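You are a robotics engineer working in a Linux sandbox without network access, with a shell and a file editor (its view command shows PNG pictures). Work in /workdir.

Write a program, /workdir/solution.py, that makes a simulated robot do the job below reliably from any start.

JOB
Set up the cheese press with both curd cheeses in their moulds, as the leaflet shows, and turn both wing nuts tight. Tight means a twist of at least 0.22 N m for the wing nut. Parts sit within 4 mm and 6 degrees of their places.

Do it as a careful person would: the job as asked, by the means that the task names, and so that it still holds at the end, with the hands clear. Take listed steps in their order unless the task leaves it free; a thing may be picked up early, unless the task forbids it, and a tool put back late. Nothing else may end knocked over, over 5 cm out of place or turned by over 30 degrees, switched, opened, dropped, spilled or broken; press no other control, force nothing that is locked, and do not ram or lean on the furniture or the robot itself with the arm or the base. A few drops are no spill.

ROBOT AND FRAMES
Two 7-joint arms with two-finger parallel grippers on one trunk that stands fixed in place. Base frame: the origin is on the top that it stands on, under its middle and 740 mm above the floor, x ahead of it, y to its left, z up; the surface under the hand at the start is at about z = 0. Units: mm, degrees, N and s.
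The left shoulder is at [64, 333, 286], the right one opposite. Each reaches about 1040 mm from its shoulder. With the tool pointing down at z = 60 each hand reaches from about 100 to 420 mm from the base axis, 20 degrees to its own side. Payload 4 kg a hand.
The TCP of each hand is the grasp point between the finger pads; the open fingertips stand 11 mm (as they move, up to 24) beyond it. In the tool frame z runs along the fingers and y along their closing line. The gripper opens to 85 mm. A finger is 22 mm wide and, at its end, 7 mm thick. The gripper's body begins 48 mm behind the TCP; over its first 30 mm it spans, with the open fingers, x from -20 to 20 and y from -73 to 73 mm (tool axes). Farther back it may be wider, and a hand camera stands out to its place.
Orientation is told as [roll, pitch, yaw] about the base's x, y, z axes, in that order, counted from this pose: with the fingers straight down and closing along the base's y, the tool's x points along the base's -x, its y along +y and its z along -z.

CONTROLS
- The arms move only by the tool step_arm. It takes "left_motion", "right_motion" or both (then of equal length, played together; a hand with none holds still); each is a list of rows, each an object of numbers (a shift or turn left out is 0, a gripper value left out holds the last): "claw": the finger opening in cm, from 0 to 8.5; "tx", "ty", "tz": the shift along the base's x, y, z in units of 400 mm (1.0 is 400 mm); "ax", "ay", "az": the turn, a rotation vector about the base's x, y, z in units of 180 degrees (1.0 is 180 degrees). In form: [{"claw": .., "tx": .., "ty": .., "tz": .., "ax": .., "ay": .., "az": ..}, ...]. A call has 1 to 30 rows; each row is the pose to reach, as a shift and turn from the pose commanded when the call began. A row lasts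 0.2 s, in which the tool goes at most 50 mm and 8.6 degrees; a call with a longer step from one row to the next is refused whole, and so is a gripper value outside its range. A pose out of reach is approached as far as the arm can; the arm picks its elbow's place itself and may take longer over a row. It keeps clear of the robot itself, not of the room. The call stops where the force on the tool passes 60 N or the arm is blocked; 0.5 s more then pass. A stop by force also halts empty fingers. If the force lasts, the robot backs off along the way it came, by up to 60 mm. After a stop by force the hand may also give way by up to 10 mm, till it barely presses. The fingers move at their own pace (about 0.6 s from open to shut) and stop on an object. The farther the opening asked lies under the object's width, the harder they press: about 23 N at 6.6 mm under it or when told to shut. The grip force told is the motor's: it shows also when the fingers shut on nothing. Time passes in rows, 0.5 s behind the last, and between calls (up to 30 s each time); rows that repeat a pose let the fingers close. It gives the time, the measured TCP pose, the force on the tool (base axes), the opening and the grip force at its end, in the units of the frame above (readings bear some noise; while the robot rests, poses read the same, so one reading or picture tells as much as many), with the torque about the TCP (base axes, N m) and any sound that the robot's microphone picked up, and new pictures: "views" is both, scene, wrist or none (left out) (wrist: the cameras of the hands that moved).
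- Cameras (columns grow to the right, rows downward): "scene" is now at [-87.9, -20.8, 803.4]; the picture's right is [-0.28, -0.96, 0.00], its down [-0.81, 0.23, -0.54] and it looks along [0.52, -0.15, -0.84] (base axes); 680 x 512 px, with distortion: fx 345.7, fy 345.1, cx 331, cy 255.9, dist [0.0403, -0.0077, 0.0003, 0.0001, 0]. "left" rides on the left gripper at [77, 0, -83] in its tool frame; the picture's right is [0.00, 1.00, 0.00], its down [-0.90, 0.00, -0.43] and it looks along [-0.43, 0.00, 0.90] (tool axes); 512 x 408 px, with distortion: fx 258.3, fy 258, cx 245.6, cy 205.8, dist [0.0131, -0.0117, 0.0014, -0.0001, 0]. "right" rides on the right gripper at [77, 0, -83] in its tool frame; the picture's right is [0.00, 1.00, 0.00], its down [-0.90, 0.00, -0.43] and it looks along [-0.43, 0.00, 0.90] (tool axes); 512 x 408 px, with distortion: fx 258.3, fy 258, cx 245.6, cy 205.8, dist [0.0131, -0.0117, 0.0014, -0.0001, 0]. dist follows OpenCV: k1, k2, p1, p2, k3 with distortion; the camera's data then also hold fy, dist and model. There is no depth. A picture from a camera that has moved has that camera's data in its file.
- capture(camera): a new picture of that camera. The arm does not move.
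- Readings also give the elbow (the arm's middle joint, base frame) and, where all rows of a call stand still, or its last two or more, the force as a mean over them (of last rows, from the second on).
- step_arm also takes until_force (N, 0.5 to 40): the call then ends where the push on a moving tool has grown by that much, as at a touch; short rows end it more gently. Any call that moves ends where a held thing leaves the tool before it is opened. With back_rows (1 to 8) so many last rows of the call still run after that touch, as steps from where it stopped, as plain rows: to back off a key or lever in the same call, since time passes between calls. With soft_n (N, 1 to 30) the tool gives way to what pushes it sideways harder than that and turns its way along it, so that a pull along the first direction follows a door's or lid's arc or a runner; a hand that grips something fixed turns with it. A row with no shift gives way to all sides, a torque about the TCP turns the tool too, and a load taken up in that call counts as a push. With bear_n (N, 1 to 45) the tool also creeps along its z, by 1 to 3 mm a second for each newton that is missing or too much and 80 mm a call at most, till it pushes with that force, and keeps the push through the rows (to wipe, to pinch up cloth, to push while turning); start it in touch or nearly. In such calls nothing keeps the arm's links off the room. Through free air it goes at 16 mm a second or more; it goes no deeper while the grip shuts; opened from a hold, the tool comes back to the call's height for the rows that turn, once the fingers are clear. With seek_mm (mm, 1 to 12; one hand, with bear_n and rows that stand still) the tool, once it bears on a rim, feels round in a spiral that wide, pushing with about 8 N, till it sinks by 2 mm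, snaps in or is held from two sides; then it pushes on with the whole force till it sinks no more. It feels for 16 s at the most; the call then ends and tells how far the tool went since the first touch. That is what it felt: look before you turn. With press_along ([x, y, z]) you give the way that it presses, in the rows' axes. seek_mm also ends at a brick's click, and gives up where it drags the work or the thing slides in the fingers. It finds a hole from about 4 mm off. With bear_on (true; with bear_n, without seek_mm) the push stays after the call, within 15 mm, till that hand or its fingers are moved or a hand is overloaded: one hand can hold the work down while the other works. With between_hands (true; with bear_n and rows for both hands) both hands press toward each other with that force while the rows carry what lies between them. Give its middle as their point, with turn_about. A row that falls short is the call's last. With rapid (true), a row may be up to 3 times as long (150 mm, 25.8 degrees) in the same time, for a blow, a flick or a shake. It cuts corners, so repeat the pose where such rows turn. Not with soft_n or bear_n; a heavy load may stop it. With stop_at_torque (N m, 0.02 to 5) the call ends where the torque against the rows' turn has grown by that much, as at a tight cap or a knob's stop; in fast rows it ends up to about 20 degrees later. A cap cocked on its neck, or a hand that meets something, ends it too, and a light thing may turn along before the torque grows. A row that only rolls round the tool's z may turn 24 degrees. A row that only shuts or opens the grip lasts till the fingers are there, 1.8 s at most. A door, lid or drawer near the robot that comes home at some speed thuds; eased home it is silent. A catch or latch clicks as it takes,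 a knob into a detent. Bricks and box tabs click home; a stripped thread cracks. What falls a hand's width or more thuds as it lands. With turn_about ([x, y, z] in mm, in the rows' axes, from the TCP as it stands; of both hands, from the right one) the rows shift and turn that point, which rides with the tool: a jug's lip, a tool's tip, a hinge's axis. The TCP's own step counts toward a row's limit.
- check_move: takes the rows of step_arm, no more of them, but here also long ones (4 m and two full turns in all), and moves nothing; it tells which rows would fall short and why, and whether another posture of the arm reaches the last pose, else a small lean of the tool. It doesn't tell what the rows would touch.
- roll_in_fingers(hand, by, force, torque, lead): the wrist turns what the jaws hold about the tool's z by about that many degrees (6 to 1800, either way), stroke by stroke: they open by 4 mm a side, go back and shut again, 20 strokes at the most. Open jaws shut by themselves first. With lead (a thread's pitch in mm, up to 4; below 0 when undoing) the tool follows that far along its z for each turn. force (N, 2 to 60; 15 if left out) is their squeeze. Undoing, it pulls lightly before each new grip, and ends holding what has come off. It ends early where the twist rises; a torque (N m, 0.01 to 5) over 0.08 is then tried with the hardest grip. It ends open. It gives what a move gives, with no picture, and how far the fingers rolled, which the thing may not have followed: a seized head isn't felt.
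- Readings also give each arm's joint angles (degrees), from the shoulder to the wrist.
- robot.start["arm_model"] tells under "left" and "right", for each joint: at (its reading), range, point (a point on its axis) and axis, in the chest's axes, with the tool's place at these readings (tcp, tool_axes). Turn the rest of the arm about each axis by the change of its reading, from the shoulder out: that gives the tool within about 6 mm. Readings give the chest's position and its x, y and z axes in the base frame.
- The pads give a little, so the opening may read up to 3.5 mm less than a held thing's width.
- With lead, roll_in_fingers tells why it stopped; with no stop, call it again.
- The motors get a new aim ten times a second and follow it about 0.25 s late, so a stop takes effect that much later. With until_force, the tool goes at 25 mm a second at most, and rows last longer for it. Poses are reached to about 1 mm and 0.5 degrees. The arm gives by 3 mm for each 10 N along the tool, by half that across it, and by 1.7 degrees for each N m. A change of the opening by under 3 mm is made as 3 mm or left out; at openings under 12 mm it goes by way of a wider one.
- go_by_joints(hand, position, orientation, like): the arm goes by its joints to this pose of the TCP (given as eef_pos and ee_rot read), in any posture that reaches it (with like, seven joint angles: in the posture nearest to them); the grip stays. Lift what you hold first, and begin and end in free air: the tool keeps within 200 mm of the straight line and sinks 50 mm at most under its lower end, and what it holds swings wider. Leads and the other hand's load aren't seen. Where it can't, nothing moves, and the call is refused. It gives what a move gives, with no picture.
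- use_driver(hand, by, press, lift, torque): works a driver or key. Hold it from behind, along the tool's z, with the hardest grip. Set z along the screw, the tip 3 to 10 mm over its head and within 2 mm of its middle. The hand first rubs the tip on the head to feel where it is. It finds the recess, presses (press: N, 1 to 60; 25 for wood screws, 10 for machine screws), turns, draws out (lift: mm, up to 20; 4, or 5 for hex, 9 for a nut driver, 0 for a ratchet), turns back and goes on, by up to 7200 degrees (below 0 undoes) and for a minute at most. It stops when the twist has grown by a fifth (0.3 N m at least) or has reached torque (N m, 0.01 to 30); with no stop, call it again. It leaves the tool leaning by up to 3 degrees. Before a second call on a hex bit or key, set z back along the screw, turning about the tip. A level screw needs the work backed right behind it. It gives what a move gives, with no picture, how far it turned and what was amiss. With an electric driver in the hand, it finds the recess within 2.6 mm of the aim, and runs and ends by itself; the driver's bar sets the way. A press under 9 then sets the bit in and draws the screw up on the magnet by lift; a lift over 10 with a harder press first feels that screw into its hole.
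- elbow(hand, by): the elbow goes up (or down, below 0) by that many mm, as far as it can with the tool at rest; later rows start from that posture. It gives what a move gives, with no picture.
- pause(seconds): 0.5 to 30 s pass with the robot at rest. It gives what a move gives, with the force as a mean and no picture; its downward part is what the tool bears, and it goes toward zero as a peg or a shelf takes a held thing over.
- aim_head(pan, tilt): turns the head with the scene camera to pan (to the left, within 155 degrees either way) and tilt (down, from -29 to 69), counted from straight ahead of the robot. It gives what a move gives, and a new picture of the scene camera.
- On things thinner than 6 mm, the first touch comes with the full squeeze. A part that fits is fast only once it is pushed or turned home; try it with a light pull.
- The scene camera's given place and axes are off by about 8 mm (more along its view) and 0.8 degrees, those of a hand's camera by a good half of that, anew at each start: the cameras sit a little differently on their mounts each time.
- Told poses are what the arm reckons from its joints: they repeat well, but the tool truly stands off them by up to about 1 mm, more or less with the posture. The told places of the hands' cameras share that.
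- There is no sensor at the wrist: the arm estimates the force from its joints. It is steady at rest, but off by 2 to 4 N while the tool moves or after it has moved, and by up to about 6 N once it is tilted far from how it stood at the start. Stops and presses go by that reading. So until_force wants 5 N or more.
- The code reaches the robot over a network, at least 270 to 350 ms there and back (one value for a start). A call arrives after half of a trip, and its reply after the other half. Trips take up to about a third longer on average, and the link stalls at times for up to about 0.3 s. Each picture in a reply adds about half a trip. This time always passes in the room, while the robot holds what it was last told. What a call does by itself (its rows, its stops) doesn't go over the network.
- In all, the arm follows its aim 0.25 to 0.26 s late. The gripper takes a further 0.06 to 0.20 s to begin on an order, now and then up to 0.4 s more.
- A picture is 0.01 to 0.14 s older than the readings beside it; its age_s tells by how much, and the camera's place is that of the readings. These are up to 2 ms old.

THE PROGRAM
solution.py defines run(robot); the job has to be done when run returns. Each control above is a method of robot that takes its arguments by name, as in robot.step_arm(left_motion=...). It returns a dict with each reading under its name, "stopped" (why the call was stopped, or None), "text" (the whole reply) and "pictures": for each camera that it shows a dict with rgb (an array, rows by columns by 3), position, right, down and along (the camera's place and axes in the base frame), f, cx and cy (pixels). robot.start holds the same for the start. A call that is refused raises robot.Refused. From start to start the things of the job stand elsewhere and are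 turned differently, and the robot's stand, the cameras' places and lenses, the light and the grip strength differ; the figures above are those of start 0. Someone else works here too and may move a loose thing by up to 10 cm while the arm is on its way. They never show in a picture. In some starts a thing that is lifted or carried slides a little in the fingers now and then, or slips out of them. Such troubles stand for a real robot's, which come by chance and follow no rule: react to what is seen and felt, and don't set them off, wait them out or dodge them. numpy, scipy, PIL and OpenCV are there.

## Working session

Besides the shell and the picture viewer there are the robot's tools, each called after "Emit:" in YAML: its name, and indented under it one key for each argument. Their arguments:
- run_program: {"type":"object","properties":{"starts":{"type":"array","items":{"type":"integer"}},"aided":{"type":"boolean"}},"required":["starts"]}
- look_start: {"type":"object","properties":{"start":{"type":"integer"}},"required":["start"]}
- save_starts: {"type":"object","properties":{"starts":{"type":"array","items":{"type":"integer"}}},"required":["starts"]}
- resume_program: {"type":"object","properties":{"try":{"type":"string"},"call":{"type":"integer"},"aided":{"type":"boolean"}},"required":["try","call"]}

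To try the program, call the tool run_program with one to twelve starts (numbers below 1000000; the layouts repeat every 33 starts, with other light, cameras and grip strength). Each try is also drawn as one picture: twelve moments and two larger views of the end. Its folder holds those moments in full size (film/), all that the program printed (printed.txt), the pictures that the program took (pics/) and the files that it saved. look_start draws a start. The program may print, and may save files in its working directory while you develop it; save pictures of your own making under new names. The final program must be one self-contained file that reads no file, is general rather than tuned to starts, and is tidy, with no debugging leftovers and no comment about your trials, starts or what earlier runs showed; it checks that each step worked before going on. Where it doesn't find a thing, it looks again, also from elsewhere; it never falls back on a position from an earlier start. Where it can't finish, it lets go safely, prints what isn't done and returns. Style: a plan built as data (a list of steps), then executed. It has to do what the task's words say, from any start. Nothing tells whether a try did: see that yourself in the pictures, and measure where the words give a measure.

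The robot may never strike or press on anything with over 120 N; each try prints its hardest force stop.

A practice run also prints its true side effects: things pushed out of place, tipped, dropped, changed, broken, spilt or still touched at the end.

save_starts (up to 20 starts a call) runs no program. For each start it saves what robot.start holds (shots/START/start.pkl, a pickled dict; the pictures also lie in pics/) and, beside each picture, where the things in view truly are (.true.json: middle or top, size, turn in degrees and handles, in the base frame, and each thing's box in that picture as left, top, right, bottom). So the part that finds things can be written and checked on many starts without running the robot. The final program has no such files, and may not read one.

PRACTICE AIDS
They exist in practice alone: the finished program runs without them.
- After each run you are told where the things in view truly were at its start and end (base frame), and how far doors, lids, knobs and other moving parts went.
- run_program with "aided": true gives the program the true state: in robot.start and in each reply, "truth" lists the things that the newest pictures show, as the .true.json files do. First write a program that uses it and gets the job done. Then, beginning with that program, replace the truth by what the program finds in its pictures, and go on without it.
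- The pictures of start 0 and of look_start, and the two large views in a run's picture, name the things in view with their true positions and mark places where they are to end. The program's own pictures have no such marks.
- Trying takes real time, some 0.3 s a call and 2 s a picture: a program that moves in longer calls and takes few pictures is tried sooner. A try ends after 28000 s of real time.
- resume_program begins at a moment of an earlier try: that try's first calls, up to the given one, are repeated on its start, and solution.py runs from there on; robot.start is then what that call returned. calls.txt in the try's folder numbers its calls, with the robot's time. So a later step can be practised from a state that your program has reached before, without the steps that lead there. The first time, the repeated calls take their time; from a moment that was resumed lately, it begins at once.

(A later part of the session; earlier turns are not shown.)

```bash
cd /workdir; cat src/a_geometry.py src/b_parts.py
```

```text
"""Set up a cheese press as its leaflet shows and turn both wing nuts tight.

Every part is found in the pictures, measured again from close by before it is
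gripped, measured in the fingers, set into its place under force guard and
checked there.  Lengths are in mm, angles in degrees, poses are 4 x 4 matrices.
"""
from dataclasses import dataclass, replace
from functools import cached_property, lru_cache
from itertools import product
from operator import itemgetter

import cv2
import numpy as np
from scipy import ndimage
from scipy.optimize import least_squares
from scipy.sparse.csgraph import dijkstra
from scipy.spatial.transform import Rotation

first = itemgetter(0)


class Trouble(Exception):
    """Something did not go as planned."""


# ------------------------------------------------------------------ poses

def shift(x=0.0, y=0.0, z=0.0):
    pose = np.eye(4)
    pose[:3, 3] = x, y, z
    return pose


def turn(x=0.0, y=0.0, z=0.0):
    """The turn by a rotation vector."""
    pose = np.eye(4)
    pose[:3, :3] = Rotation.from_rotvec([x, y, z], degrees=True).as_matrix()
    return pose


def flat(x, y, yaw=0.0, z=0.0):
    return shift(x, y, z) @ turn(z=yaw)


def inverse(pose):
    return np.linalg.inv(pose)


def carry(pose, points):
    return points @ pose[:3, :3].T + pose[:3, 3]


def nudged(pose, change):
    """The pose shifted and turned about its own origin, along the outer axes."""
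    result = turn(*change[3:]) @ pose
    result[:3, 3] = pose[:3, 3] + change[:3]
    return result


def difference(start, end):
    """The change that nudges one pose into another."""
    spin = Rotation.from_matrix(end[:3, :3] @ start[:3, :3].T).as_rotvec(degrees=True)
    return np.r_[end[:3, 3] - start[:3, 3], spin]


def length(vectors):
    return np.sqrt(np.sum(np.square(vectors), axis=-1))


def unit(vectors):
    return vectors / np.maximum(length(vectors), 1e-9)[..., None]


def yaw_of(pose):
    return np.degrees(np.arctan2(pose[1, 0], pose[0, 0]))


def lean_of(pose):
    """The angle between the pose's z axis and the vertical, either way up."""
    return np.degrees(np.arccos(min(1.0, abs(pose[2, 2]))))


def apart(one, another):
    """The level distance of two poses."""
    return length(one[:2, 3] - another[:2, 3])


@dataclass
class Area:
    """A rectangle on the table."""
    frame: np.ndarray
    xs: tuple
    ys: tuple

    def grid(self, step):
        xs, ys = np.meshgrid(np.arange(*self.xs, step), np.arange(*self.ys, step))
        return carry(self.frame, np.c_[xs.ravel(), ys.ravel(), np.zeros(xs.size)])


# ------------------------------------------------------------------ solids

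class Solid:
    """A block, or a cylinder along z that may have a bore, centred on `place`."""

    def __init__(self, half, place, is_round=False, bore=0.0):
        self.half, self.place = np.array(half, float), place
        self.is_round, self.bore = is_round, bore
        self.girth = np.linalg.norm(self.half)

    @cached_property
    def back(self):
        return inverse(self.place)

    def moved(self, pose):
        return Solid(self.half, pose @ self.place, self.is_round, self.bore)

    def distance(self, points):
        """Signed distance of points from the surface."""
        local = np.abs(carry(self.back, points))
        if self.is_round:
            radial = np.hypot(local[..., 0], local[..., 1])
            side = radial - self.half[0]
            if self.bore:
                side = np.maximum(side, self.bore - radial)
            beyond = np.stack([side, local[..., 2] - self.half[2]], -1)
        else:
            beyond = local - self.half
        return length(np.maximum(beyond, 0)) + np.minimum(beyond.max(-1), 0)

    def hides(self, points, eye, skin=0.7):
        """Whether the solid, less a thin skin, stands between the points and the eye."""
        start = carry(self.back, points)
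        way = carry(self.back, eye) - start
        way = np.where(np.abs(way) < 1e-9, 1e-9, way)
        half = np.maximum(self.half - skin, 0.05)
        near, far = (-half - start) / way, (half - start) / way
        enter = np.maximum(np.minimum(near, far).max(-1), 0)
        leave = np.minimum(np.maximum(near, far).min(-1), 1)
        if not self.is_round:
            return enter < leave

        def within(radius):
            square = np.sum(way[:, :2] ** 2, -1)
            middle = -np.sum(start[:, :2] * way[:, :2], -1) / square
            spread = middle ** 2 - (np.sum(start[:, :2] ** 2, -1) - radius ** 2) / square
            spread = np.sqrt(np.maximum(spread, 0))
            return middle - spread, middle + spread

        front, rear = within(half[0])
        enter, leave = np.maximum(enter, front), np.minimum(leave, rear)
        if not self.bore:
            return enter < leave
        front, rear = within(self.bore + skin)
        return (enter < leave) & ((enter < front) | (rear < leave))

    def skin(self, spacing):
        """Points spread over the surface."""
        def steps(half):
            return np.linspace(-half, half, int(np.ceil(2 * half / spacing)) + 1)

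        if self.is_round:
            radius = self.half[0]
            angles = np.linspace(0, 2 * np.pi, 4 * max(2, round(1.6 * radius / spacing)), endpoint=False)
            local = np.array([(radius * np.cos(a), radius * np.sin(a), z)
                              for a in angles for z in steps(self.half[2])])
        else:
            local = np.array(list(product(*map(steps, self.half))))
            local = local[(np.abs(local) > self.half - 1e-6).any(1)]
        return carry(self.place, local)


def block(xs, ys, zs, pose=None):
    low, high = np.sort([xs, ys, zs]).T
    place = shift(*(low + high) / 2)
    return Solid((high - low) / 2, place if pose is None else pose @ place)


def slab(long, wide, z0, z1):
    return block((-long / 2, long / 2), (-wide / 2, wide / 2), (z0, z1))


def disc(radius, z0, z1, x=0.0, y=0.0, bore=0.0):
    return Solid((radius, radius, (z1 - z0) / 2), shift(x, y, (z0 + z1) / 2), True, bore)


def along(start, end):
    """The pose midway between two points whose z axis runs through both."""
    start, end = np.asarray(start, float), np.asarray(end, float)
    place = shift(*(start + end) / 2)
    place[:3, :3] = Rotation.align_vectors([end - start], [[0, 0, 1]])[0].as_matrix()
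    return place


def rod(start, end, radius):
    return Solid((radius, radius, length(np.subtract(end, start)) / 2), along(start, end), True)


def clearance(points, radii, solids, enough=40.0):
    """For each set of spheres (sets, spheres, 3), its least distance from the solids."""
    least = np.full(len(points), float(enough))
    radii = np.broadcast_to(radii, points.shape[1:2])
    low, high = points.min(0) - radii[:, None], points.max(0) + radii[:, None]
    for solid in solids:
        centre, reach = solid.place[:3, 3], np.abs(solid.place[:3, :3]) @ solid.half + enough
        near = ((low < centre + reach) & (high > centre - reach)).all(1)
        if near.any():
            least = np.minimum(least, (solid.distance(points[:, near]) - radii[near]).min(1))
    return least


# ------------------------------------------------------------------ the parts

SLAB_TOP, POST_TOP, POST_SPAN, RING_SPAN = 22.0, 161.0, 102.0, 40.0
SIDES = (-1, 1)
PINS = [(a * x, b * y) for x, y in ((87.6, 25), (55, 49.6)) for a in SIDES for b in SIDES]
LEAFLET_FACE = shift(0, -96, 4) @ turn(x=60)

SOLIDS = {
    "base": [slab(270, 140, 0, SLAB_TOP)]
    + [disc(4, SLAB_TOP, POST_TOP, s * POST_SPAN) for s in SIDES]
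    + [disc(3.6, SLAB_TOP, 32, x, y) for x, y in PINS],
    "tray": [slab(164, 88, 0, 3)]
    + [block((-78, 78), (s * 41.3, s * 44), (0, 18)) for s in SIDES]
    + [block((s * 79.3, s * 82), (-40, 40), (0, 18)) for s in SIDES]
    + [disc(34, 3, 8.6, s * RING_SPAN, bore=31.3) for s in SIDES],
    "mould": [disc(30, 0, 48, bore=27.8), disc(29, 0, 4)],
    "cheese": [disc(25.2, 1, 31.5), disc(23.2, 0, 34)],
    "follower": [disc(25.8, 0, 11), disc(13.8, 10, 28)],
    "wooden bar": [slab(244, 34, 0, 16)],
    "spring": [disc(10, 0, 24, bore=7.5)],
    "red bar": [slab(244, 28, 0, 12)],
    "wing nut": [disc(8.7, 0, 11, bore=4)]
    + [block((s * x0, s * x1), (-2.3, 2.3), zs) for s in SIDES for x0, x1, zs in ((8, 16, (4, 13)), (16, 22, (7, 17)))],
    "board": [slab(170, 80, 0, 10)],
    "leaflet": [block((-210, 210), (0, 302), (-8, 0), LEAFLET_FACE), block((-210, 210), (-80, 97), (0, 8))],
}


def strokes(*corners, spacing=3.0):
    """A line through the corners, cut into short pieces."""
    pieces = []
    for start, end in zip(corners, corners[1:]):
        points = np.linspace(start, end, int(np.ceil(length(np.subtract(end, start)) / spacing)) + 1)
        pieces.append(np.stack([points[:-1], points[1:]], 1))
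    return np.vstack(pieces)


def ring(radius, z, x=0.0, y=0.0):
    count = max(14, int(2.1 * radius))
    angles = np.linspace(0, 2 * np.pi, count + 1)
    points = np.c_[np.cos(angles), np.sin(angles), 0 * angles] * radius / np.cos(np.pi / count) + (x, y, z)
    return np.stack([points[:-1], points[1:]], 1)


def border(long, wide, z, corner=2.0):
    """The four sides of a level rectangle, without its corners."""
    x, y = long / 2, wide / 2
    return np.vstack([strokes((corner - x, s * y, z), (x - corner, s * y, z), spacing=4) for s in SIDES]
                     + [strokes((s * x, corner - y, z), (s * x, y - corner, z)) for s in SIDES])


WING = np.array([(9, 0, 11.4), (18.2, 0, 17.4), (22.8, 0, 14.9), (22.8, 0, 9.8), (18.5, 0, 5.2), (9, 0, 2.6)])
EDGES = {
    "base": [border(269.2, 139, 22.2), border(270, 140, 0)] + [ring(3.05, 160.6, s * POST_SPAN) for s in SIDES],
    "tray": [border(163.2, 87.2, 17.7, 8), border(158.6, 82.6, 17.7, 8), border(164, 87, 0, 8)]
    + [ring(radius, 8.6, s * RING_SPAN) for s in SIDES for radius in (34, 31.3)],
    "mould": [ring(30, 48), ring(27.8, 48), ring(29.7, 0), ring(27.8, 4)],
    "cheese": [ring(23.15, 33.8), ring(25.4, 31), ring(24.7, 0)],
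    "follower": [ring(25.6, 0.8), ring(25.3, 11), ring(13.3, 27.8)],
    "wooden bar": [border(244, 34, 15.7), border(244, 34, 0)] + [ring(4.85, 15.7, s * POST_SPAN) for s in SIDES],
    "spring": [ring(9.6, z) for z in (0.4, 6, 12, 18, 23.6)] + [ring(7.7, z) for z in (0.2, 23.8)],
    "red bar": [border(244, 28, 11.6), border(244, 28.4, 0)] + [ring(4.85, 11.6, s * POST_SPAN) for s in SIDES],
    "wing nut": [ring(radius, z) for radius in (8.6, 3.95) for z in (0, 10.8)]
    + [strokes(*WING * (s, 1, 1) + (0, 2.25 * t, 0)) for s in SIDES for t in SIDES],
    "board": [border(170, 80, 10), border(170, 80, 0)],
    "leaflet": [carry(LEAFLET_FACE @ shift(y=150), border(420, 300, 0))[::2]],
}
FLANKS = {
    "base": [(3.9, 24, 158, s * POST_SPAN, 0) for s in SIDES] + [(3.6, 23, 28, x, y) for x, y in PINS],
    "mould": [(30.1, 0, 48, 0, 0)],
    "cheese": [(25.5, 3, 31, 0, 0)],
    "follower": [(25.8, 0, 10, 0, 0), (13.9, 11, 27, 0, 0)],
    "spring": [(9.8, 0, 23, 0, 0)],
    "wing nut": [(8.6, 0, 10, 0, 0)],
}


def edges_of(kind, eye):
    """The sharp edges of a part, and the flanks of its cylinders as seen from the eye."""
    edges = list(EDGES[kind])
    for radius, z0, z1, x, y in FLANKS.get(kind, ()):
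        distance = np.hypot(eye[0] - x, eye[1] - y)
        if distance > radius:
            for angle in np.arctan2(eye[1] - y, eye[0] - x) + np.arccos(radius / distance) * np.array(SIDES):
                foot = np.array([x + radius * np.cos(angle), y + radius * np.sin(angle), 0])
                edges.append(strokes(foot + (0, 0, z0), foot + (0, 0, z1)))
    return np.vstack(edges)


ANY_TURN, HALF_TURNS = tuple(range(0, 360, 15)), (0, 180)
ROUND, BARS = ("mould", "cheese", "follower", "spring"), ("wooden bar", "red bar")
EITHER_WAY_UP = ("cheese", "spring", *BARS)


@dataclass(frozen=True)
class Looks:
    """How a kind of thing is picked out in a picture."""
    count: int
    colour: tuple       # brightness, redness and yellowness against the table; None: grey and rich in edges
    face: tuple         # length, width and height of the face that shows it; no length: a disc
    hint: float = 0.25  # the least likeness of that face over its surroundings
    match: float = 0.45  # the least agreement of its outline with the picture


LOOKS = {
    "leaflet": Looks(1, (1.45, 0.0, 0.01), (420, 300, 0), 0.2, 0.45),
    "base": Looks(1, (1.55, 0.0, 0.0), (270, 140, 22), 0.25, 0.5),
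    "board": Looks(1, (0.56, 0.33, 0.2), (170, 80, 10), 0.25, 0.43),
    "tray": Looks(1, (0.72, -0.35, -0.56), (164, 88, 10)),
    "wooden bar": Looks(1, (1.15, 0.24, 0.3), (244, 34, 14), 0.25, 0.58),
    "red bar": Looks(1, (0.8, 1.1, 0.02), (244, 28, 10), 0.25, 0.55),
    "cheese": Looks(2, (1.7, 0.04, 0.24), (0, 50, 34), 0.25, 0.38),
    "follower": Looks(2, (1.1, 0.24, 0.3), (0, 52, 14)),
    "mould": Looks(2, None, (0, 66, 40), 0.13, 0.5),
    "wing nut": Looks(2, (0.67, 0.22, 0.46), (0, 20, 9), 0.25, 0.32),
    "spring": Looks(2, None, (0, 22, 15), 0.28, 0.3),
}
SEARCH_ORDER = (("leaflet",), ("base",), ("board", "tray", "wooden bar", "red bar"), ("cheese", "follower"),
                ("mould", "wing nut"), ("spring",))


@dataclass(frozen=True)
class Tumble:
    """How a kind of part may lie after a fall; it is tilted about its x axis, sloped about y, and then turned."""
    match: float        # the least evidence for it in close pictures
    tipping: float      # the tilt from which it is sure to fall upright
    lying: tuple        # the tilts at which it rests on a level top
    tilts: tuple        # those that it may have where it leans on something
    slopes: tuple = (0,)
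    turns: tuple = range(0, 360, 20)
    alike: tuple = ()   # the kinds that it could be mistaken for


TUMBLES = {
    "tray": Tumble(0.5, 15, (0,), (-12, 0, 12), (0,), range(0, 180, 8)),
    "mould": Tumble(0.47, 38, (0, 90, 180), range(0, 181, 20), alike=("leaflet", "spring")),
    "cheese": Tumble(0.55, 38, (0, 90), range(0, 91, 18), alike=("leaflet",)),
    "follower": Tumble(0.55, 50, (0, 90, 124.5, 180), range(0, 181, 20), alike=("leaflet", "wooden bar")),
    "wooden bar": Tumble(0.5, 57, (0, 90), range(0, 180, 45), range(-36, 37, 9), (-6, 0, 6), ("follower",)),
    "spring": Tumble(0.32, 25, (0, 90), range(0, 91, 22), alike=("leaflet", "mould")),
    "red bar": Tumble(0.5, 57, (0, 90), range(0, 180, 45), range(-36, 37, 9), (-6, 0, 6)),
    "wing nut": Tumble(0.37, 32, (0, 90, 135), range(0, 181, 30), (-25, 0, 25), alike=("leaflet", "follower")),
}


@dataclass(frozen=True)
class Grip:
    """A way for the fingers to take a kind of part."""
    width: float                # of the part between the pads
    asked: float                # the opening asked for; the smaller, the harder the squeeze
    tips: float                 # height of the fingertips over the part's foot
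    spot: tuple = (0, 0, 0)     # where on the part they close, and how they are turned
    toll: float = 0.0           # how much less it is liked than the best one
    firm: bool = True           # whether it will do for setting the part into the press
    play: float = 18.0          # how much wider than the part the fingers come down


BAR_SPOTS = (((-15, 0, 0), 0), ((-60, 0, 0), 3), ((55, 0, 0), 3))
GRIPS = {
    "tray": [Grip(2.7, 0, 6, (0, s * 42.6, 0)) for s in SIDES]
    + [Grip(2.7, 0, 6, (s * 80.6, 0, 90), 3, False) for s in SIDES],
    "mould": [Grip(60, 55.5, 25)],
    "cheese": [Grip(51, 48.3, 15)],
    "follower": [Grip(28, 20, 13.5)],
    "wooden bar": [Grip(34, 20, 3, *spot) for spot in BAR_SPOTS],
    "spring": [Grip(20, 14.5, 5)],
    "red bar": [Grip(28, 14, 2.5, *spot) for spot in BAR_SPOTS],
    "wing nut": [Grip(17.4, 0, 2.5, (0, 0, yaw), abs(yaw) / 12) for yaw in (0, 20, -20)]
    + [Grip(45, 30, 7, (0, 0, 90 + yaw), 1 + abs(yaw) / 12, False) for yaw in (0, 15, -15)],
}


def diameters(width, asked, *heights):
    return [(width, asked, flat(0, 0, yaw, height)) for yaw in range(0, 180, 20) for height in heights]


def faces(width, asked, places=(0,)):
    return [(width, asked, shift(x, 0, width / 2) @ turn(x=90)) for x in places]


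BAR_PLACES = (0, -45, 45, -80, 80)
PINCHES = {     # for a part that lies anyhow: its width, the opening asked, and the pads' middle with y as their line
    "tray": [(2.7, 0, shift(x, s * 42.6, 15)) for s in SIDES for x in (0, -40, 40)]
    + [(2.7, 0, flat(s * 80.6, 0, 90, 15)) for s in SIDES],
    "mould": diameters(60, 55.5, 24, 36) + faces(48, 43),
    "cheese": diameters(51, 48.3, 17, 10, 24) + faces(34, 31.3),
    "follower": diameters(51.6, 44, 6) + diameters(28, 20, 20),
    "wooden bar": [(34, 20, shift(x, 0, 10)) for x in BAR_PLACES] + faces(16, 5, BAR_PLACES),
    "spring": diameters(20, 14.5, 12, 7, 17) + faces(24, 18),
    "red bar": [(28, 14, shift(x, 0, 8)) for x in BAR_PLACES] + faces(12, 0, BAR_PLACES),
    "wing nut": [(17.4, 0, flat(0, 0, yaw, 6)) for yaw in (0, 28, -28)] + [(45, 0, flat(0, 0, 90, 12.3))] + faces(13, 0)
    + [(4.6, 0, shift(s * 21, 0, 12)) for s in SIDES],
}


@dataclass(eq=False)
class Thing:
    kind: str
    pose: np.ndarray
    range: float = np.inf   # from how far it was last measured
    sure: bool = True       # whether a picture has shown it beyond doubt

    @property
    def solids(self):
        return [solid.moved(self.pose) for solid in SOLIDS[self.kind]]

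    @property
    def skin(self):
        return carry(self.pose, part_skin(self.kind))

    def overlaps(self, another):
        """Whether both cannot lie there; a cheese may lie on the board."""
        if {self.kind, another.kind} == {"board", "cheese"}:
            return False
        return any(footprint(one.kind).moved(one.pose).distance(two.skin).min() < -5
                   for one, two in ((self, another), (another, self))) or length(centre_of(self) - centre_of(another)) < 12


def solids_of(things):
    return [solid for thing in things for solid in thing.solids]


@lru_cache(maxsize=None)
def part_skin(kind, spacing=11):
    return np.vstack([solid.skin(spacing) for solid in SOLIDS[kind]])


@lru_cache(maxsize=None)
def height_of(kind):
    return part_skin(kind)[:, 2].max()


@lru_cache(maxsize=None)
def footprint(kind):
    """An upright solid that stands where a thing covers the table."""
    long, wide = 2 * np.abs(part_skin(kind)[:, :2]).max(0)
    return disc(long / 2, -10, 60) if kind in ROUND else slab(long, wide, -10, 60)


def centre_of(thing):
    return carry(thing.pose, np.array([0, 0, height_of(thing.kind) / 2]))


def resting(kind, spin):
    """The pose of a part that is turned about its middle and rests on the table."""
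    pose = spin @ shift(z=-height_of(kind) / 2)
    return shift(z=-carry(pose, part_skin(kind, 5))[:, 2].min()) @ pose


def flipped(kind, pose):
    return pose @ shift(z=height_of(kind)) @ turn(x=180)


def squared(kind, pose):
    """Of the poses in which a part looks the same, one that is the right way up and has its y axis level."""
    if kind in EITHER_WAY_UP and pose[2, 2] < 0:
        pose = flipped(kind, pose)
    return pose @ turn(z=np.degrees(np.arctan2(pose[2, 1], pose[2, 0]))) if kind in ROUND else pose


def misfit(thing, pose):
    """How far any point of a thing is from where it would be at a pose."""
    return length(thing.skin - Thing(thing.kind, pose).skin).max()


def unsupported(thing, others):
    """How much speaks against a cheese's pose: it lies on the table, on the board, or on the board's edge."""
    if thing.kind != "cheese":
        return 0.0
    boards = [near for near in others if near.kind == "board"]
    gap = min((footprint("board").moved(board.pose).distance(centre_of(thing)) for board in boards), default=np.inf)
    fits = -3 < gap < 28 if lean_of(thing.pose) > 5 else gap < 4 if thing.pose[2, 3] > 5 else gap > 20
    return 0.0 if fits else 0.3 if any(board.sure for board in boards) else 0.17


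def trusted(things):
    """Those that count when another thing is measured."""
    return [thing for thing in things if thing.sure or thing.kind == "board"]
```

```bash
cd /workdir; cat src/c_vision.py src/c_x_fallen.py
```

```text
# ------------------------------------------------------------------ measuring in pictures

class View:
    """A picture, the place of its camera, and the solids of the robot that may screen things."""

    def __init__(self, picture, mount=np.eye(4), screens=()):
        self.told = shift(*picture["position"])
        self.told[:3, :3] = Rotation.from_matrix(
            np.transpose([picture["right"], picture["down"], picture["along"]])).as_matrix()
        self.pose, self.screens = self.told @ mount, list(screens)
        self.focal, self.centre = np.array([picture["f"], picture["fy"]]), np.array([picture["cx"], picture["cy"]])
        self.distortion = np.array(picture["dist"], float)
        self.rgb = cv2.GaussianBlur(np.asarray(picture["rgb"], np.float32), (0, 0), 0.6)

    @property
    def eye(self):
        return self.pose[:3, 3]

    def project(self, points, pose=None):
        """Pixels of points; those far outside the picture go to a place where nothing is sampled."""
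        local = carry(inverse(self.pose) if pose is None else pose, points)
        x, y = np.moveaxis(local[..., :2] / np.maximum(local[..., 2:], 1e-3), -1, 0)
        k1, k2, p1, p2, k3 = self.distortion
        square = x * x + y * y
        swell = 1 + square * (k1 + square * (k2 + square * k3))
        pixels = np.stack([x * swell + 2 * p1 * x * y + p2 * (square + 2 * x * x),
                           y * swell + 2 * p2 * x * y + p1 * (square + 2 * y * y)], -1)
        return np.where(square[..., None] < 2.8, pixels * self.focal + self.centre, -99.0)

    def frames(self, pixels, margin=3):
        return ((pixels > margin) & (pixels < np.array(self.rgb.shape[1::-1]) - 1 - margin)).all(-1)

    def shows(self, points, solids=()):
        """Whether the points lie in the picture with nothing known in front of them."""
        return self.frames(self.project(points)) & ~self.hidden(points, [*self.screens, *solids])

    def hidden(self, points, solids):
        hidden = np.zeros(len(points), bool)
        if solids and len(points):
            middle = points.mean(0)
            centres = np.array([solid.place[:3, 3] for solid in solids])
            way = np.linspace(self.eye, middle, 30)
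            slack = length(centres[:, None] - way).min(1) - length(points - middle).max() - length(way[1] - way[0])
            for solid, spare in zip(solids, slack):
                if spare < solid.girth:
                    hidden |= solid.hides(points, self.eye)
        return hidden

    @staticmethod
    def sample(image, pixels):
        spots = pixels.reshape(-1, 2).astype(np.float32)
        sheet = np.resize(spots, (len(spots) // 1024 + 1, 1024, 2))
        values = cv2.remap(image, sheet, None, cv2.INTER_LINEAR).reshape(-1, *image.shape[2:])
        return values[:len(spots)].reshape(*pixels.shape[:-1], *image.shape[2:])

    @cached_property
    def faint(self):
        """For each pixel, the slope below which an edge is lost in the grain."""
        grey = self.rgb.mean(2)
        grain = np.median(np.abs(cv2.Sobel(self.rgb, -1, 1, 0) / 8))
        return 0.6 + 2.2 * grain + 0.012 * cv2.blur(grey, (7, 7))

    @cached_property
    def ridges(self):
        """The direction of the edges as a doubled angle, of length one where they are clear."""
        across, down = (cv2.Sobel(self.rgb, -1, *order) / 8 for order in ((1, 0), (0, 1)))
        xx, yy, xy = (cv2.GaussianBlur(part.mean(2), (0, 0), 0.6) for part in (across ** 2, down ** 2, across * down))
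        return np.dstack([xx - yy, 2 * xy]) / (xx + yy + (1.5 * self.faint) ** 2)[..., None]

    def clear_of(self, solids):
        """For each pixel, whether it is well clear of these solids and of the robot."""
        rows, columns = self.rgb.shape[:2]
        pixels = np.mgrid[2:rows:4, 2:columns:4][::-1].transpose(1, 2, 0)
        rays = np.c_[((pixels - self.centre) / self.focal).reshape(-1, 2), np.ones(pixels[..., 0].size)]
        rays /= 1 + self.distortion[0] * np.sum(rays[:, :2] ** 2, 1)[:, None] * (1, 1, 0)
        hidden = self.hidden(carry(self.pose, 1500 * rays), self.screens + solids).reshape(pixels.shape[:2])
        return cv2.resize(ndimage.binary_dilation(hidden, iterations=2).astype(np.float32), (columns, rows)) < 0.5

    def discount(self, things):
        """Play down the edges that known things account for; gives for each pixel whether it is clear of them."""
        marks = np.zeros(self.rgb.shape[:2], np.uint8)
        for thing in things:
            outline = Outline(self, thing, [near for near in things if near is not thing])
            cv2.polylines(marks, np.round(self.project(carry(thing.pose, outline.strokes))).astype(np.int32), False, 1, 3)
        self.ridges = self.ridges * np.where(marks, 0.3, 1).astype(np.float32)[..., None]
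        return marks == 0

    def balance(self, ground, solids=()):
        """Take colours against that of the table, which most of the given points show."""
        shown = ground[self.shows(ground, solids)]
        table = np.median(self.sample(self.rgb, self.project(shown)) if len(shown) > 20 else self.rgb.reshape(-1, 3), 0)
        red, green, blue = np.moveaxis((self.rgb + 2) / (table + 2), -1, 0)
        mean = (red + green + blue) / 3
        self.hues = np.dstack([np.log(mean), (red - green) / mean, (green - blue) / mean])

    def likeness(self, kind):
        """For each pixel, from 0 to 1, how much it looks like that kind of thing."""
        colour = LOOKS[kind].colour
        if colour is None:
            grey = length(cv2.GaussianBlur(self.hues[..., 1:], (0, 0), 2)) < 0.15
            return cv2.GaussianBlur(length(self.ridges) ** 2 * grey, (0, 0), 1.5)
        leeway = 0.055 + 0.22 * length(np.array(colour[1:]))
        spread = np.array([0.4 if leeway > 0.08 else 0.3, leeway, leeway])
        return np.exp(-0.5 * length((self.hues - (np.log(colour[0]), *colour[1:])) / spread) ** 2)


class Outline:
    """The edges of a thing that a view should show."""

    def __init__(self, view, thing, others=()):
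        self.view, self.thing = view, thing
        strokes = edges_of(thing.kind, carry(inverse(thing.pose), view.eye))
        middles = carry(thing.pose, strokes.mean(1))
        facing = ~view.hidden(middles, thing.solids)
        self.strokes = strokes[facing & view.shows(middles, solids_of(others))]
        self.points = self.strokes.mean(1)
        self.share = len(self.points) / max(facing.sum(), 1)

    def trace(self, poses):
        """Pixels, normals and lengths of the strokes, with the thing at these poses."""
        ends = self.view.project(np.einsum("...ij,nkj->...nki", poses[..., :3, :3], self.strokes)
                                 + poses[..., None, None, :3, 3])
        run = ends[..., 1, :] - ends[..., 0, :]
        return ends.mean(-2), unit(run[..., ::-1] * [1, -1]), np.minimum(length(run), 4.0)

    def match(self, poses):
        """How well the picture's edges follow the outline at each pose, up to 1."""
        pixels, normals, lengths = self.trace(poses)
        x, y = np.moveaxis(normals, -1, 0)
        agreement = np.sum(self.view.sample(self.view.ridges, pixels) * np.stack([x * x - y * y, 2 * x * y], -1), -1)
        return np.sum(agreement * lengths, -1) / (lengths.sum(-1) + 10)

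    def snap(self, pose, reach):
        """For each stroke the likeliest edge within reach: its pixel, the normal and a weight."""
        pixels, normals, lengths = self.trace(pose)
        offsets = np.arange(-reach - 1.0, reach + 1.01, 0.5)
        tangents = normals[:, ::-1] * [1, -1]
        spots = pixels[:, None] + offsets[:, None] * normals[:, None]
        profile = np.mean([self.view.sample(self.view.rgb, spots + side * tangents[:, None]) for side in (-1, 0, 1)], 0)
        slope = length(profile[:, 2:] - profile[:, :-2]) / np.sqrt(3)
        before, middle, after = slope[:, :-2], slope[:, 1:-1], slope[:, 2:]
        clear = middle ** 2 / (middle ** 2 + (1.5 * self.view.sample(self.view.faint, pixels)[:, None] + 1e-3) ** 2)
        merit = np.where((middle >= before) & (middle > after), clear * middle ** 0.3, 0)
        best = np.argmax(merit * np.exp(-(offsets[2:-2] / reach) ** 2 * 1.5), 1)
        pick = np.arange(len(best)), best
        bend = np.minimum(before[pick] + after[pick] - 2 * middle[pick], -1e-6)
        found = offsets[2:-2][best] + np.clip(0.25 * (before[pick] - after[pick]) / bend, -0.25, 0.25)
        return pixels + found[:, None] * normals, normals, (merit[pick] > 0) * clear[pick] * np.sqrt(lengths / 4)


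def adjust(outlines, place, spread, reaches=(3.0, 2.0, 1.5)):
    """The change, expected within `spread`, that lays outlines on the edges of their pictures.

    `place(change)` gives for each outline the poses of its camera and of its thing.
    """
    spread = np.array(spread, float)
    change = np.zeros(len(spread))

    def misses(change):
        return np.concatenate([
            np.sum((outline.view.project(outline.points, inverse(camera) @ pose) - pixels) * normals, 1)
            for outline, (camera, pose), (pixels, normals, _) in zip(outlines, place(change), edges)])

    for reach in reaches:
        edges = [outline.snap(outline.view.pose @ inverse(camera) @ pose, reach)
                 for outline, (camera, pose) in zip(outlines, place(change))]
        trust = np.concatenate([weights for _, _, weights in edges]) ** 2
        miss = misses(change)
        rates = np.transpose([(misses(change + 0.01 * step) - miss) / 0.01 for step in np.eye(len(spread))])
        step = np.zeros(len(spread))
        for _ in range(8):
            weights = trust / (1 + ((miss + rates @ step) / (0.25 * reach)) ** 2) ** 2
            step = -np.linalg.solve(rates.T * weights @ rates + np.diag(0.5 / spread ** 2),
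                                    rates.T * weights @ miss + 0.5 * change / spread ** 2)
        change = change + step
    return change


def spread_out(pose, reach, step, turns=(0,)):
    """Poses on a level grid round the given one."""
    steps = np.arange(-(reach // step), reach // step + 0.5) * step
    poses = np.array([nudged(pose, np.array([0, 0, 0, 0, 0, angle])) for angle in turns])
    poses = np.repeat(poses[:, None], len(steps) ** 2, 1)
    poses[..., :2, 3] += np.array(list(product(steps, steps)))
    return poses.reshape(-1, 4, 4)


def refine(view, things, others, spread, frame=None, reaches=(3.0, 2.0, 1.5)):
    """The common move that lays things on their edges; its spread is told in the axes of `frame`."""
    frame = things[0].pose if frame is None else frame
    outlines = [Outline(view, thing, [near for near in (*things, *others) if near is not thing]) for thing in things]

    def move(change):
        return frame @ nudged(np.eye(4), change) @ inverse(frame)

    def place(change):
        return [(view.pose, move(change) @ thing.pose) for thing in things]

    return move(adjust(outlines, place, spread, reaches))


def fit(view, kind, guesses, others, reach, twist=3.0):
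    """How well a thing's outline can follow the picture near one of the guesses, and its pose then."""
    def spun(pose):
        return kind not in ROUND or lean_of(pose) > 45

    def best_near(guess):
        turns = np.linspace(-twist, twist, 5) if spun(guess) else [0]
        return best_of(guess, spread_out(guess, reach, max(reach / 9, 1), turns))

    def best_of(guess, poses):
        matches = Outline(view, Thing(kind, guess), others).match(poses)
        pose = poses[matches.argmax()]
        return matches.max() - unsupported(Thing(kind, pose), others), pose

    def polished(pose):
        spread = (3, 3, 1.5, 4, 4, 0.01) if 5 < lean_of(pose) < 45 else (3, 3, 0.3, 0.01, 0.01, 3 if spun(pose) else 0.01)
        return refine(view, [Thing(kind, pose)], others, spread, shift(*pose[:3, 3])) @ pose

    poses = [polished(pose) for _, pose in sorted(map(best_near, guesses), key=first, reverse=True)[:3]]
    if kind in BARS:
        poses.append(polished(best_of(poses[0], poses[0] @ [shift(x) for x in np.arange(-100, 101, 1.25)])[1]))
    pose = max((best_of(pose, pose[None]) for pose in poses), key=first)[1]
    return Outline(view, Thing(kind, pose), others).match(pose), pose


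def attitudes(thing, eye):
    """The poses that a thing may have which looks from the eye to be about where it is."""
    poses = [np.eye(4)]
    if thing.kind == "wing nut":
        poses += [turn(z=yaw) for yaw in range(30, 180, 30)]
    if thing.kind == "cheese":
        poses += [shift(z=height_of("board"))] + [resting("cheese", turn(z=yaw) @ turn(x=17)) for yaw in range(0, 360, 30)]
    sight_line, yaw = centre_of(thing) - eye, 0 if thing.kind in ROUND else yaw_of(thing.pose)
    return [flat(*(eye + sight_line * (height - eye[2]) / sight_line[2])[:2], yaw) @ pose
            for pose in poses for height in [centre_of(Thing(thing.kind, pose))[2]]]


def probes(kind):
    """Points that lie on the face of a thing, and points that lie round it."""
    long, wide, height = LOOKS[kind].face
    margin = 5 + wide / 20
    if not long:
        return [ring(radius, height)[:, 0][::max(1, int(radius / 9))] for radius in (0.33 * wide, 0.5 * wide + 12)]
    frame = LEAFLET_FACE @ shift(y=wide / 2) if kind == "leaflet" else shift(z=height)
    rims = [border(long + grow, wide + grow, 0)[:, 0] for grow in (-2 * margin, 2 * margin)]
    return [carry(frame, rim[::len(rim) // 24]) for rim in rims]


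def spot(view, kind, area, clear, demand=1.0, count=6):
    """The places at which the clear part of a picture suggests such a thing, with how strongly it does."""
    long, wide, height = LOOKS[kind].face
    places = area.grid(2.5 + np.sqrt(max(long, wide) * wide) / 18)
    places = places[view.frames(view.project(places + (0, 0, height)))]
    if not len(places):
        return []
    sheet = np.dstack([view.likeness(kind) * clear, clear]).astype(np.float32)
    turns, rims = np.arange(-180, 1, 6) if long else [0], probes(kind)
    means = np.array([[view.sample(sheet, view.project(places[:, None] + carry(turn(z=yaw), rim))).mean(1)
                       for rim in rims] for yaw in turns])
    likeness, share = means[..., 0] / (means[..., 1] + 0.05), means[..., 1]
    scores = (likeness[:, 0] - likeness[:, 1]) * (share[:, 0] > 0.45) * (share[:, 1] > 0.3)
    if kind == "leaflet":
        scores *= [unit(view.eye - places)[:, :2] @ turn(z=yaw)[:2, 1] < -0.35 for yaw in turns]
    best, spots = scores.max(0), []
    while best.max() > demand * LOOKS[kind].hint and len(spots) < count:
        index = best.argmax()
        spots.append((best[index], flat(*places[index, :2], turns[scores[:, index].argmax()])))
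        best[length(places - places[index]) < 15 + 0.15 * max(long, 4 * wide)] = 0
    return spots


def judged(view, kind, pose, match):
    """A thing as a picture shows it; from afar, a strip of floor can pass for the board."""
    distance = length(pose[:3, 3] - view.eye)
    return Thing(kind, pose, distance, match > LOOKS[kind].match + 0.13 and (kind != "board" or distance < 300))


def find(view, kinds, known, area):
    """The things of these kinds that a picture shows in an area, besides the known ones; the plain ones first."""
    found = []
    for group in ([kind for kind in group if kind in kinds] for group in SEARCH_ORDER):
        others = trusted(known + found)
        cover = solids_of(thing for thing in others if thing.sure and (thing.kind != "board" or "wooden bar" in group))
        clear, fits = view.clear_of(cover) if group else None, []
        for kind in group:
            for _, place in spot(view, kind, area, clear):
                reach, twist = 9 + LOOKS[kind].face[1] / 12, 12 if kind == "wing nut" else 5
                match, pose = fit(view, kind, attitudes(Thing(kind, place), view.eye), others, reach, twist)
                fits.append((match, judged(view, kind, pose, match)))
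        for match, thing in sorted(fits, key=first, reverse=True):
            share = Outline(view, thing, others).share
            trace("    candidate", thing.kind, thing.pose[:3, 3], match, share)
            rivals = [near for near in known + found if (near.sure or near in found) and thing.overlaps(near)]
            if (match > LOOKS[thing.kind].match and share > (0.5 if thing.kind == "leaflet" else 0.7)
                    and not any(near.sure or not thing.sure for near in rivals)):
                found = [near for near in found if near not in rivals] + [thing]
    return found


def is_printed(view, leaflet):
    """Whether what was taken for the leaflet is full of drawings, which a corner of the table is not."""
    points = carry(leaflet.pose, Area(LEAFLET_FACE, (-190, 191), (20, 290)).grid(20))
    return length(view.sample(view.ridges, view.project(points[view.shows(points)]))).mean() > 0.25


def find_mount(views, seen):
    """How a camera sits off its told place, from the poses of the base as several views gave them.

    Returns that, the base's true pose, and how well each view then shows it.
    """
    start = flat(*seen[-1][:2, 3], yaw_of(seen[-1]))
    marks = np.array(list(product((-100, 100), (-50, 50), (20, 100))), float)

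    def place(change):
        mount, base = nudged(np.eye(4), change[:6]), nudged(start, np.r_[change[6:8], 0, 0, 0, change[8]])
        return [(view.told @ mount, base) for view in views]

    def misses(change):
        return np.concatenate([(carry(inverse(camera) @ base, marks) - carry(inverse(view.pose) @ pose, marks)).ravel()
                               for (camera, base), view, pose in zip(place(change), views, seen)] + [0.1 * change[:6]])

    change = least_squares(misses, np.zeros(9), loss="soft_l1").x
    for _ in range(3):
        for view, (camera, base) in zip(views, place(change)):
            view.pose = camera
        outlines = [Outline(view, Thing("base", base)) for view in views]
        change = change + adjust(outlines, lambda more: place(change + more), (5, 5, 5, 1, 1, 0.1, 5, 5, 2))
    base = place(change)[0][1]
    return nudged(np.eye(4), change[:6]), base, [outline.match(base) for outline in outlines]


# ------------------------------------------------------------------ finding a part that has fallen

class FallenFit:
    """The search for a part that may lie in any attitude, in one or more pictures, near a guessed place."""

    def __init__(self, views, guess, others, reach):
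        self.views, self.guess, self.reach = views, guess, reach
        self.kind, self.middle = guess.kind, shift(z=height_of(guess.kind) / 2)
        self.size = length(part_skin(self.kind) - self.middle[:3, 3]).max()
        gaps = [clearance(centre_of(guess)[None, None], 0, thing.solids, 300)[0] - self.size - reach for thing in others]
        self.others, self.may_lean = [thing for thing, gap in zip(others, gaps) if gap < 60], min(gaps) < 0
        self.strokes = 0.7 * sum(map(len, EDGES[self.kind]))
        self.likeness = {view: view.likeness(self.kind).astype(np.float32) for view in views}
        self.random = np.random.default_rng(0)

    def evidence(self, outline, poses):
        """How much speaks for each pose: the edges that it accounts for, and the look of what it covers."""
        view, skin = outline.view, part_skin(self.kind)
        inside = (0.8 * skin + 0.2 * self.middle[:3, 3])[::len(skin) // 30 + 1]
        pixels = view.project(inside @ poses[:, :3, :3].transpose(0, 2, 1) + poses[:, None, :3, 3])
        return (0.15 + (outline.match(poses) - 0.15) * (len(outline.points) / self.strokes) ** 0.5
                + 0.3 * view.sample(self.likeness[view], pixels).mean(1))

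    def outlines(self, pose):
        return [Outline(view, Thing(self.kind, pose), self.others) for view in self.views]

    def lowered(self, pose):
        """The pose moved along the line of sight till it rests on the table."""
        way = (pose @ self.middle)[:3, 3] - np.mean([view.eye for view in self.views], 0)
        return shift(*-way / way[2] * carry(pose, part_skin(self.kind))[:, 2].min()) @ pose

    def aligned(self, pose):
        """The pose shifted to where the pictures, each for itself, show the part best."""
        steps = np.linspace(-self.reach, self.reach, 15)
        stiffness, pull, merits = 0.02 * np.eye(3), np.zeros(3), []
        for outline in self.outlines(pose):
            across = along(outline.view.eye, (pose @ self.middle)[:3, 3])[:3, :2]
            poses = np.repeat(pose[None], len(steps) ** 2, 0)
            poses[:, :3, 3] += np.array(list(product(steps, steps))) @ across.T
            merit = self.evidence(outline, poses)
            stiffness += across @ across.T
            pull += (poses[merit.argmax()] - pose)[:3, 3]
            merits.append(merit.max())
        return np.mean(merits), shift(*np.linalg.solve(stiffness, pull)) @ pose

    def shaken(self, pose, free, scales):
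        """The best of many small changes of a pose, for all pictures together, round by round."""
        pose = pose if free else self.lowered(pose)
        for scale in scales:
            outlines, centre = self.outlines(pose), (pose @ self.middle)[:3, 3]
            changes = self.random.normal(0, scale, (160, 7)) * (self.random.random((160, 7)) < 0.6)
            changes *= (3, 3, 5 * free, *np.multiply(min(10, 300 / self.size), (free, free, 1)), 25 * (self.kind in BARS))
            changes[0] = 0
            poses = np.tile(np.eye(4), (len(changes), 1, 1))
            poses[:, :3, :3] = Rotation.from_rotvec(changes[:, 3:6], degrees=True).as_matrix()
            poses[:, :3, 3] = centre + changes[:, :3] + changes[:, 6:] * pose[:3, 0]
            poses = poses @ shift(*-centre) @ pose
            merits = np.mean([self.evidence(outline, poses) for outline in outlines], 0)
            pose = poses[merits.argmax()]
        if not free:
            return merits.max(), pose
        gap = clearance(carry(pose, part_skin(self.kind, 3))[None], 0, solids_of(self.others))[0]
        gap = max(abs(gap), -carry(pose, part_skin(self.kind))[:, 2].min())
        return merits.max() - 0.02 - np.clip(0.015 * (gap - 2.5), 0, 0.15 if len(self.views) > 1 else 0.04), pose

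    def attitudes(self, free):
        """Poses to begin with: leaning anyhow, or lying as on a level top."""
        tumble, place = TUMBLES[self.kind], shift(*centre_of(self.guess)) @ turn(z=yaw_of(self.guess.pose))
        for tilt, slope, twist in product(*((tumble.tilts, tumble.slopes) if free else (tumble.lying, [0])), tumble.turns):
            if self.kind not in ROUND or twist == 0 or tilt % 180:
                pose = place @ turn(z=twist) @ turn(y=slope) @ turn(x=tilt) @ inverse(self.middle)
                yield pose if free else self.lowered(pose)

    def best(self):
        """How well the pictures show the part at its likeliest pose, and the part there."""
        options = []
        for free in (False, True)[:1 + self.may_lean]:
            ranked = sorted(map(self.aligned, self.attitudes(free)), key=first, reverse=True)
            for count, scales in ((12, (1, 1, 0.6)), (4, (1, 0.6, 0.6, 0.4, 0.3, 0.2, 0.15))):
                ranked = sorted((self.shaken(pose, free, scales) for _, pose in ranked[:count]), key=first, reverse=True)
            options.append(ranked[0])
        merit, pose = max(options, key=first)
        if self.kind == "mould" and sum(mouth_shown(view, pose) for view in self.views) < 0:
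            pose = flipped(self.kind, pose)
        return merit, Thing(self.kind, squared(self.kind, pose), length(pose[:3, 3] - self.views[0].eye))


def mouth_shown(view, pose):
    """How much speaks for a mould's mouth being where the pose has it, and not its plain bottom.

    The mouth shows as a bright rim round a dark hollow.
    """
    eye = carry(inverse(pose), view.eye) - (0, 0, 24)
    end = np.sign(eye[2])
    rings = np.array([ring(30, 0)[:, 0] * radius / 30 + (0, 0, 24 + 24 * end) for radius in (23, 27, 28, 29)])
    greys = np.log(view.sample(view.rgb, view.project(carry(pose, rings))).mean(-1) + 3)
    facing = max(end * unit(eye - (0, 0, 24 * end))[2] - 0.1, 0)
    return end * facing * (np.median(greys[1:].max(0) - greys[0]) - 0.15)


def hints_of_fallen(view, kind, known, area, near):
    """Where in a picture a fallen part of this kind may lie, the likeliest first."""
    clear = view.clear_of(solids_of(thing for thing in known if thing.kind in (kind, *TUMBLES[kind].alike)))
    unexplained, hints = view.discount(known), []
    for score, place in spot(view, kind, area, clear & (unexplained | bool(LOOKS[kind].colour)), 0.5, 25):
        ray = np.linspace(view.eye, carry(place, np.array([0, 0, LOOKS[kind].face[2]])), 100)
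        met = np.flatnonzero(clearance(ray[:, None], 0, solids_of(known)) < 0)
        point = ray[met[0]] - unit(ray[-1] - ray[0]) * 0.6 * height_of(kind) if len(met) else ray[-1]
        hints.append((score / (1 + length(point[:2] - near[:2]) / 120),
                      Thing(kind, flat(*point[:2], yaw_of(place), point[2] - height_of(kind) / 2))))
    return [hint for _, hint in sorted(hints, key=first, reverse=True)]
```

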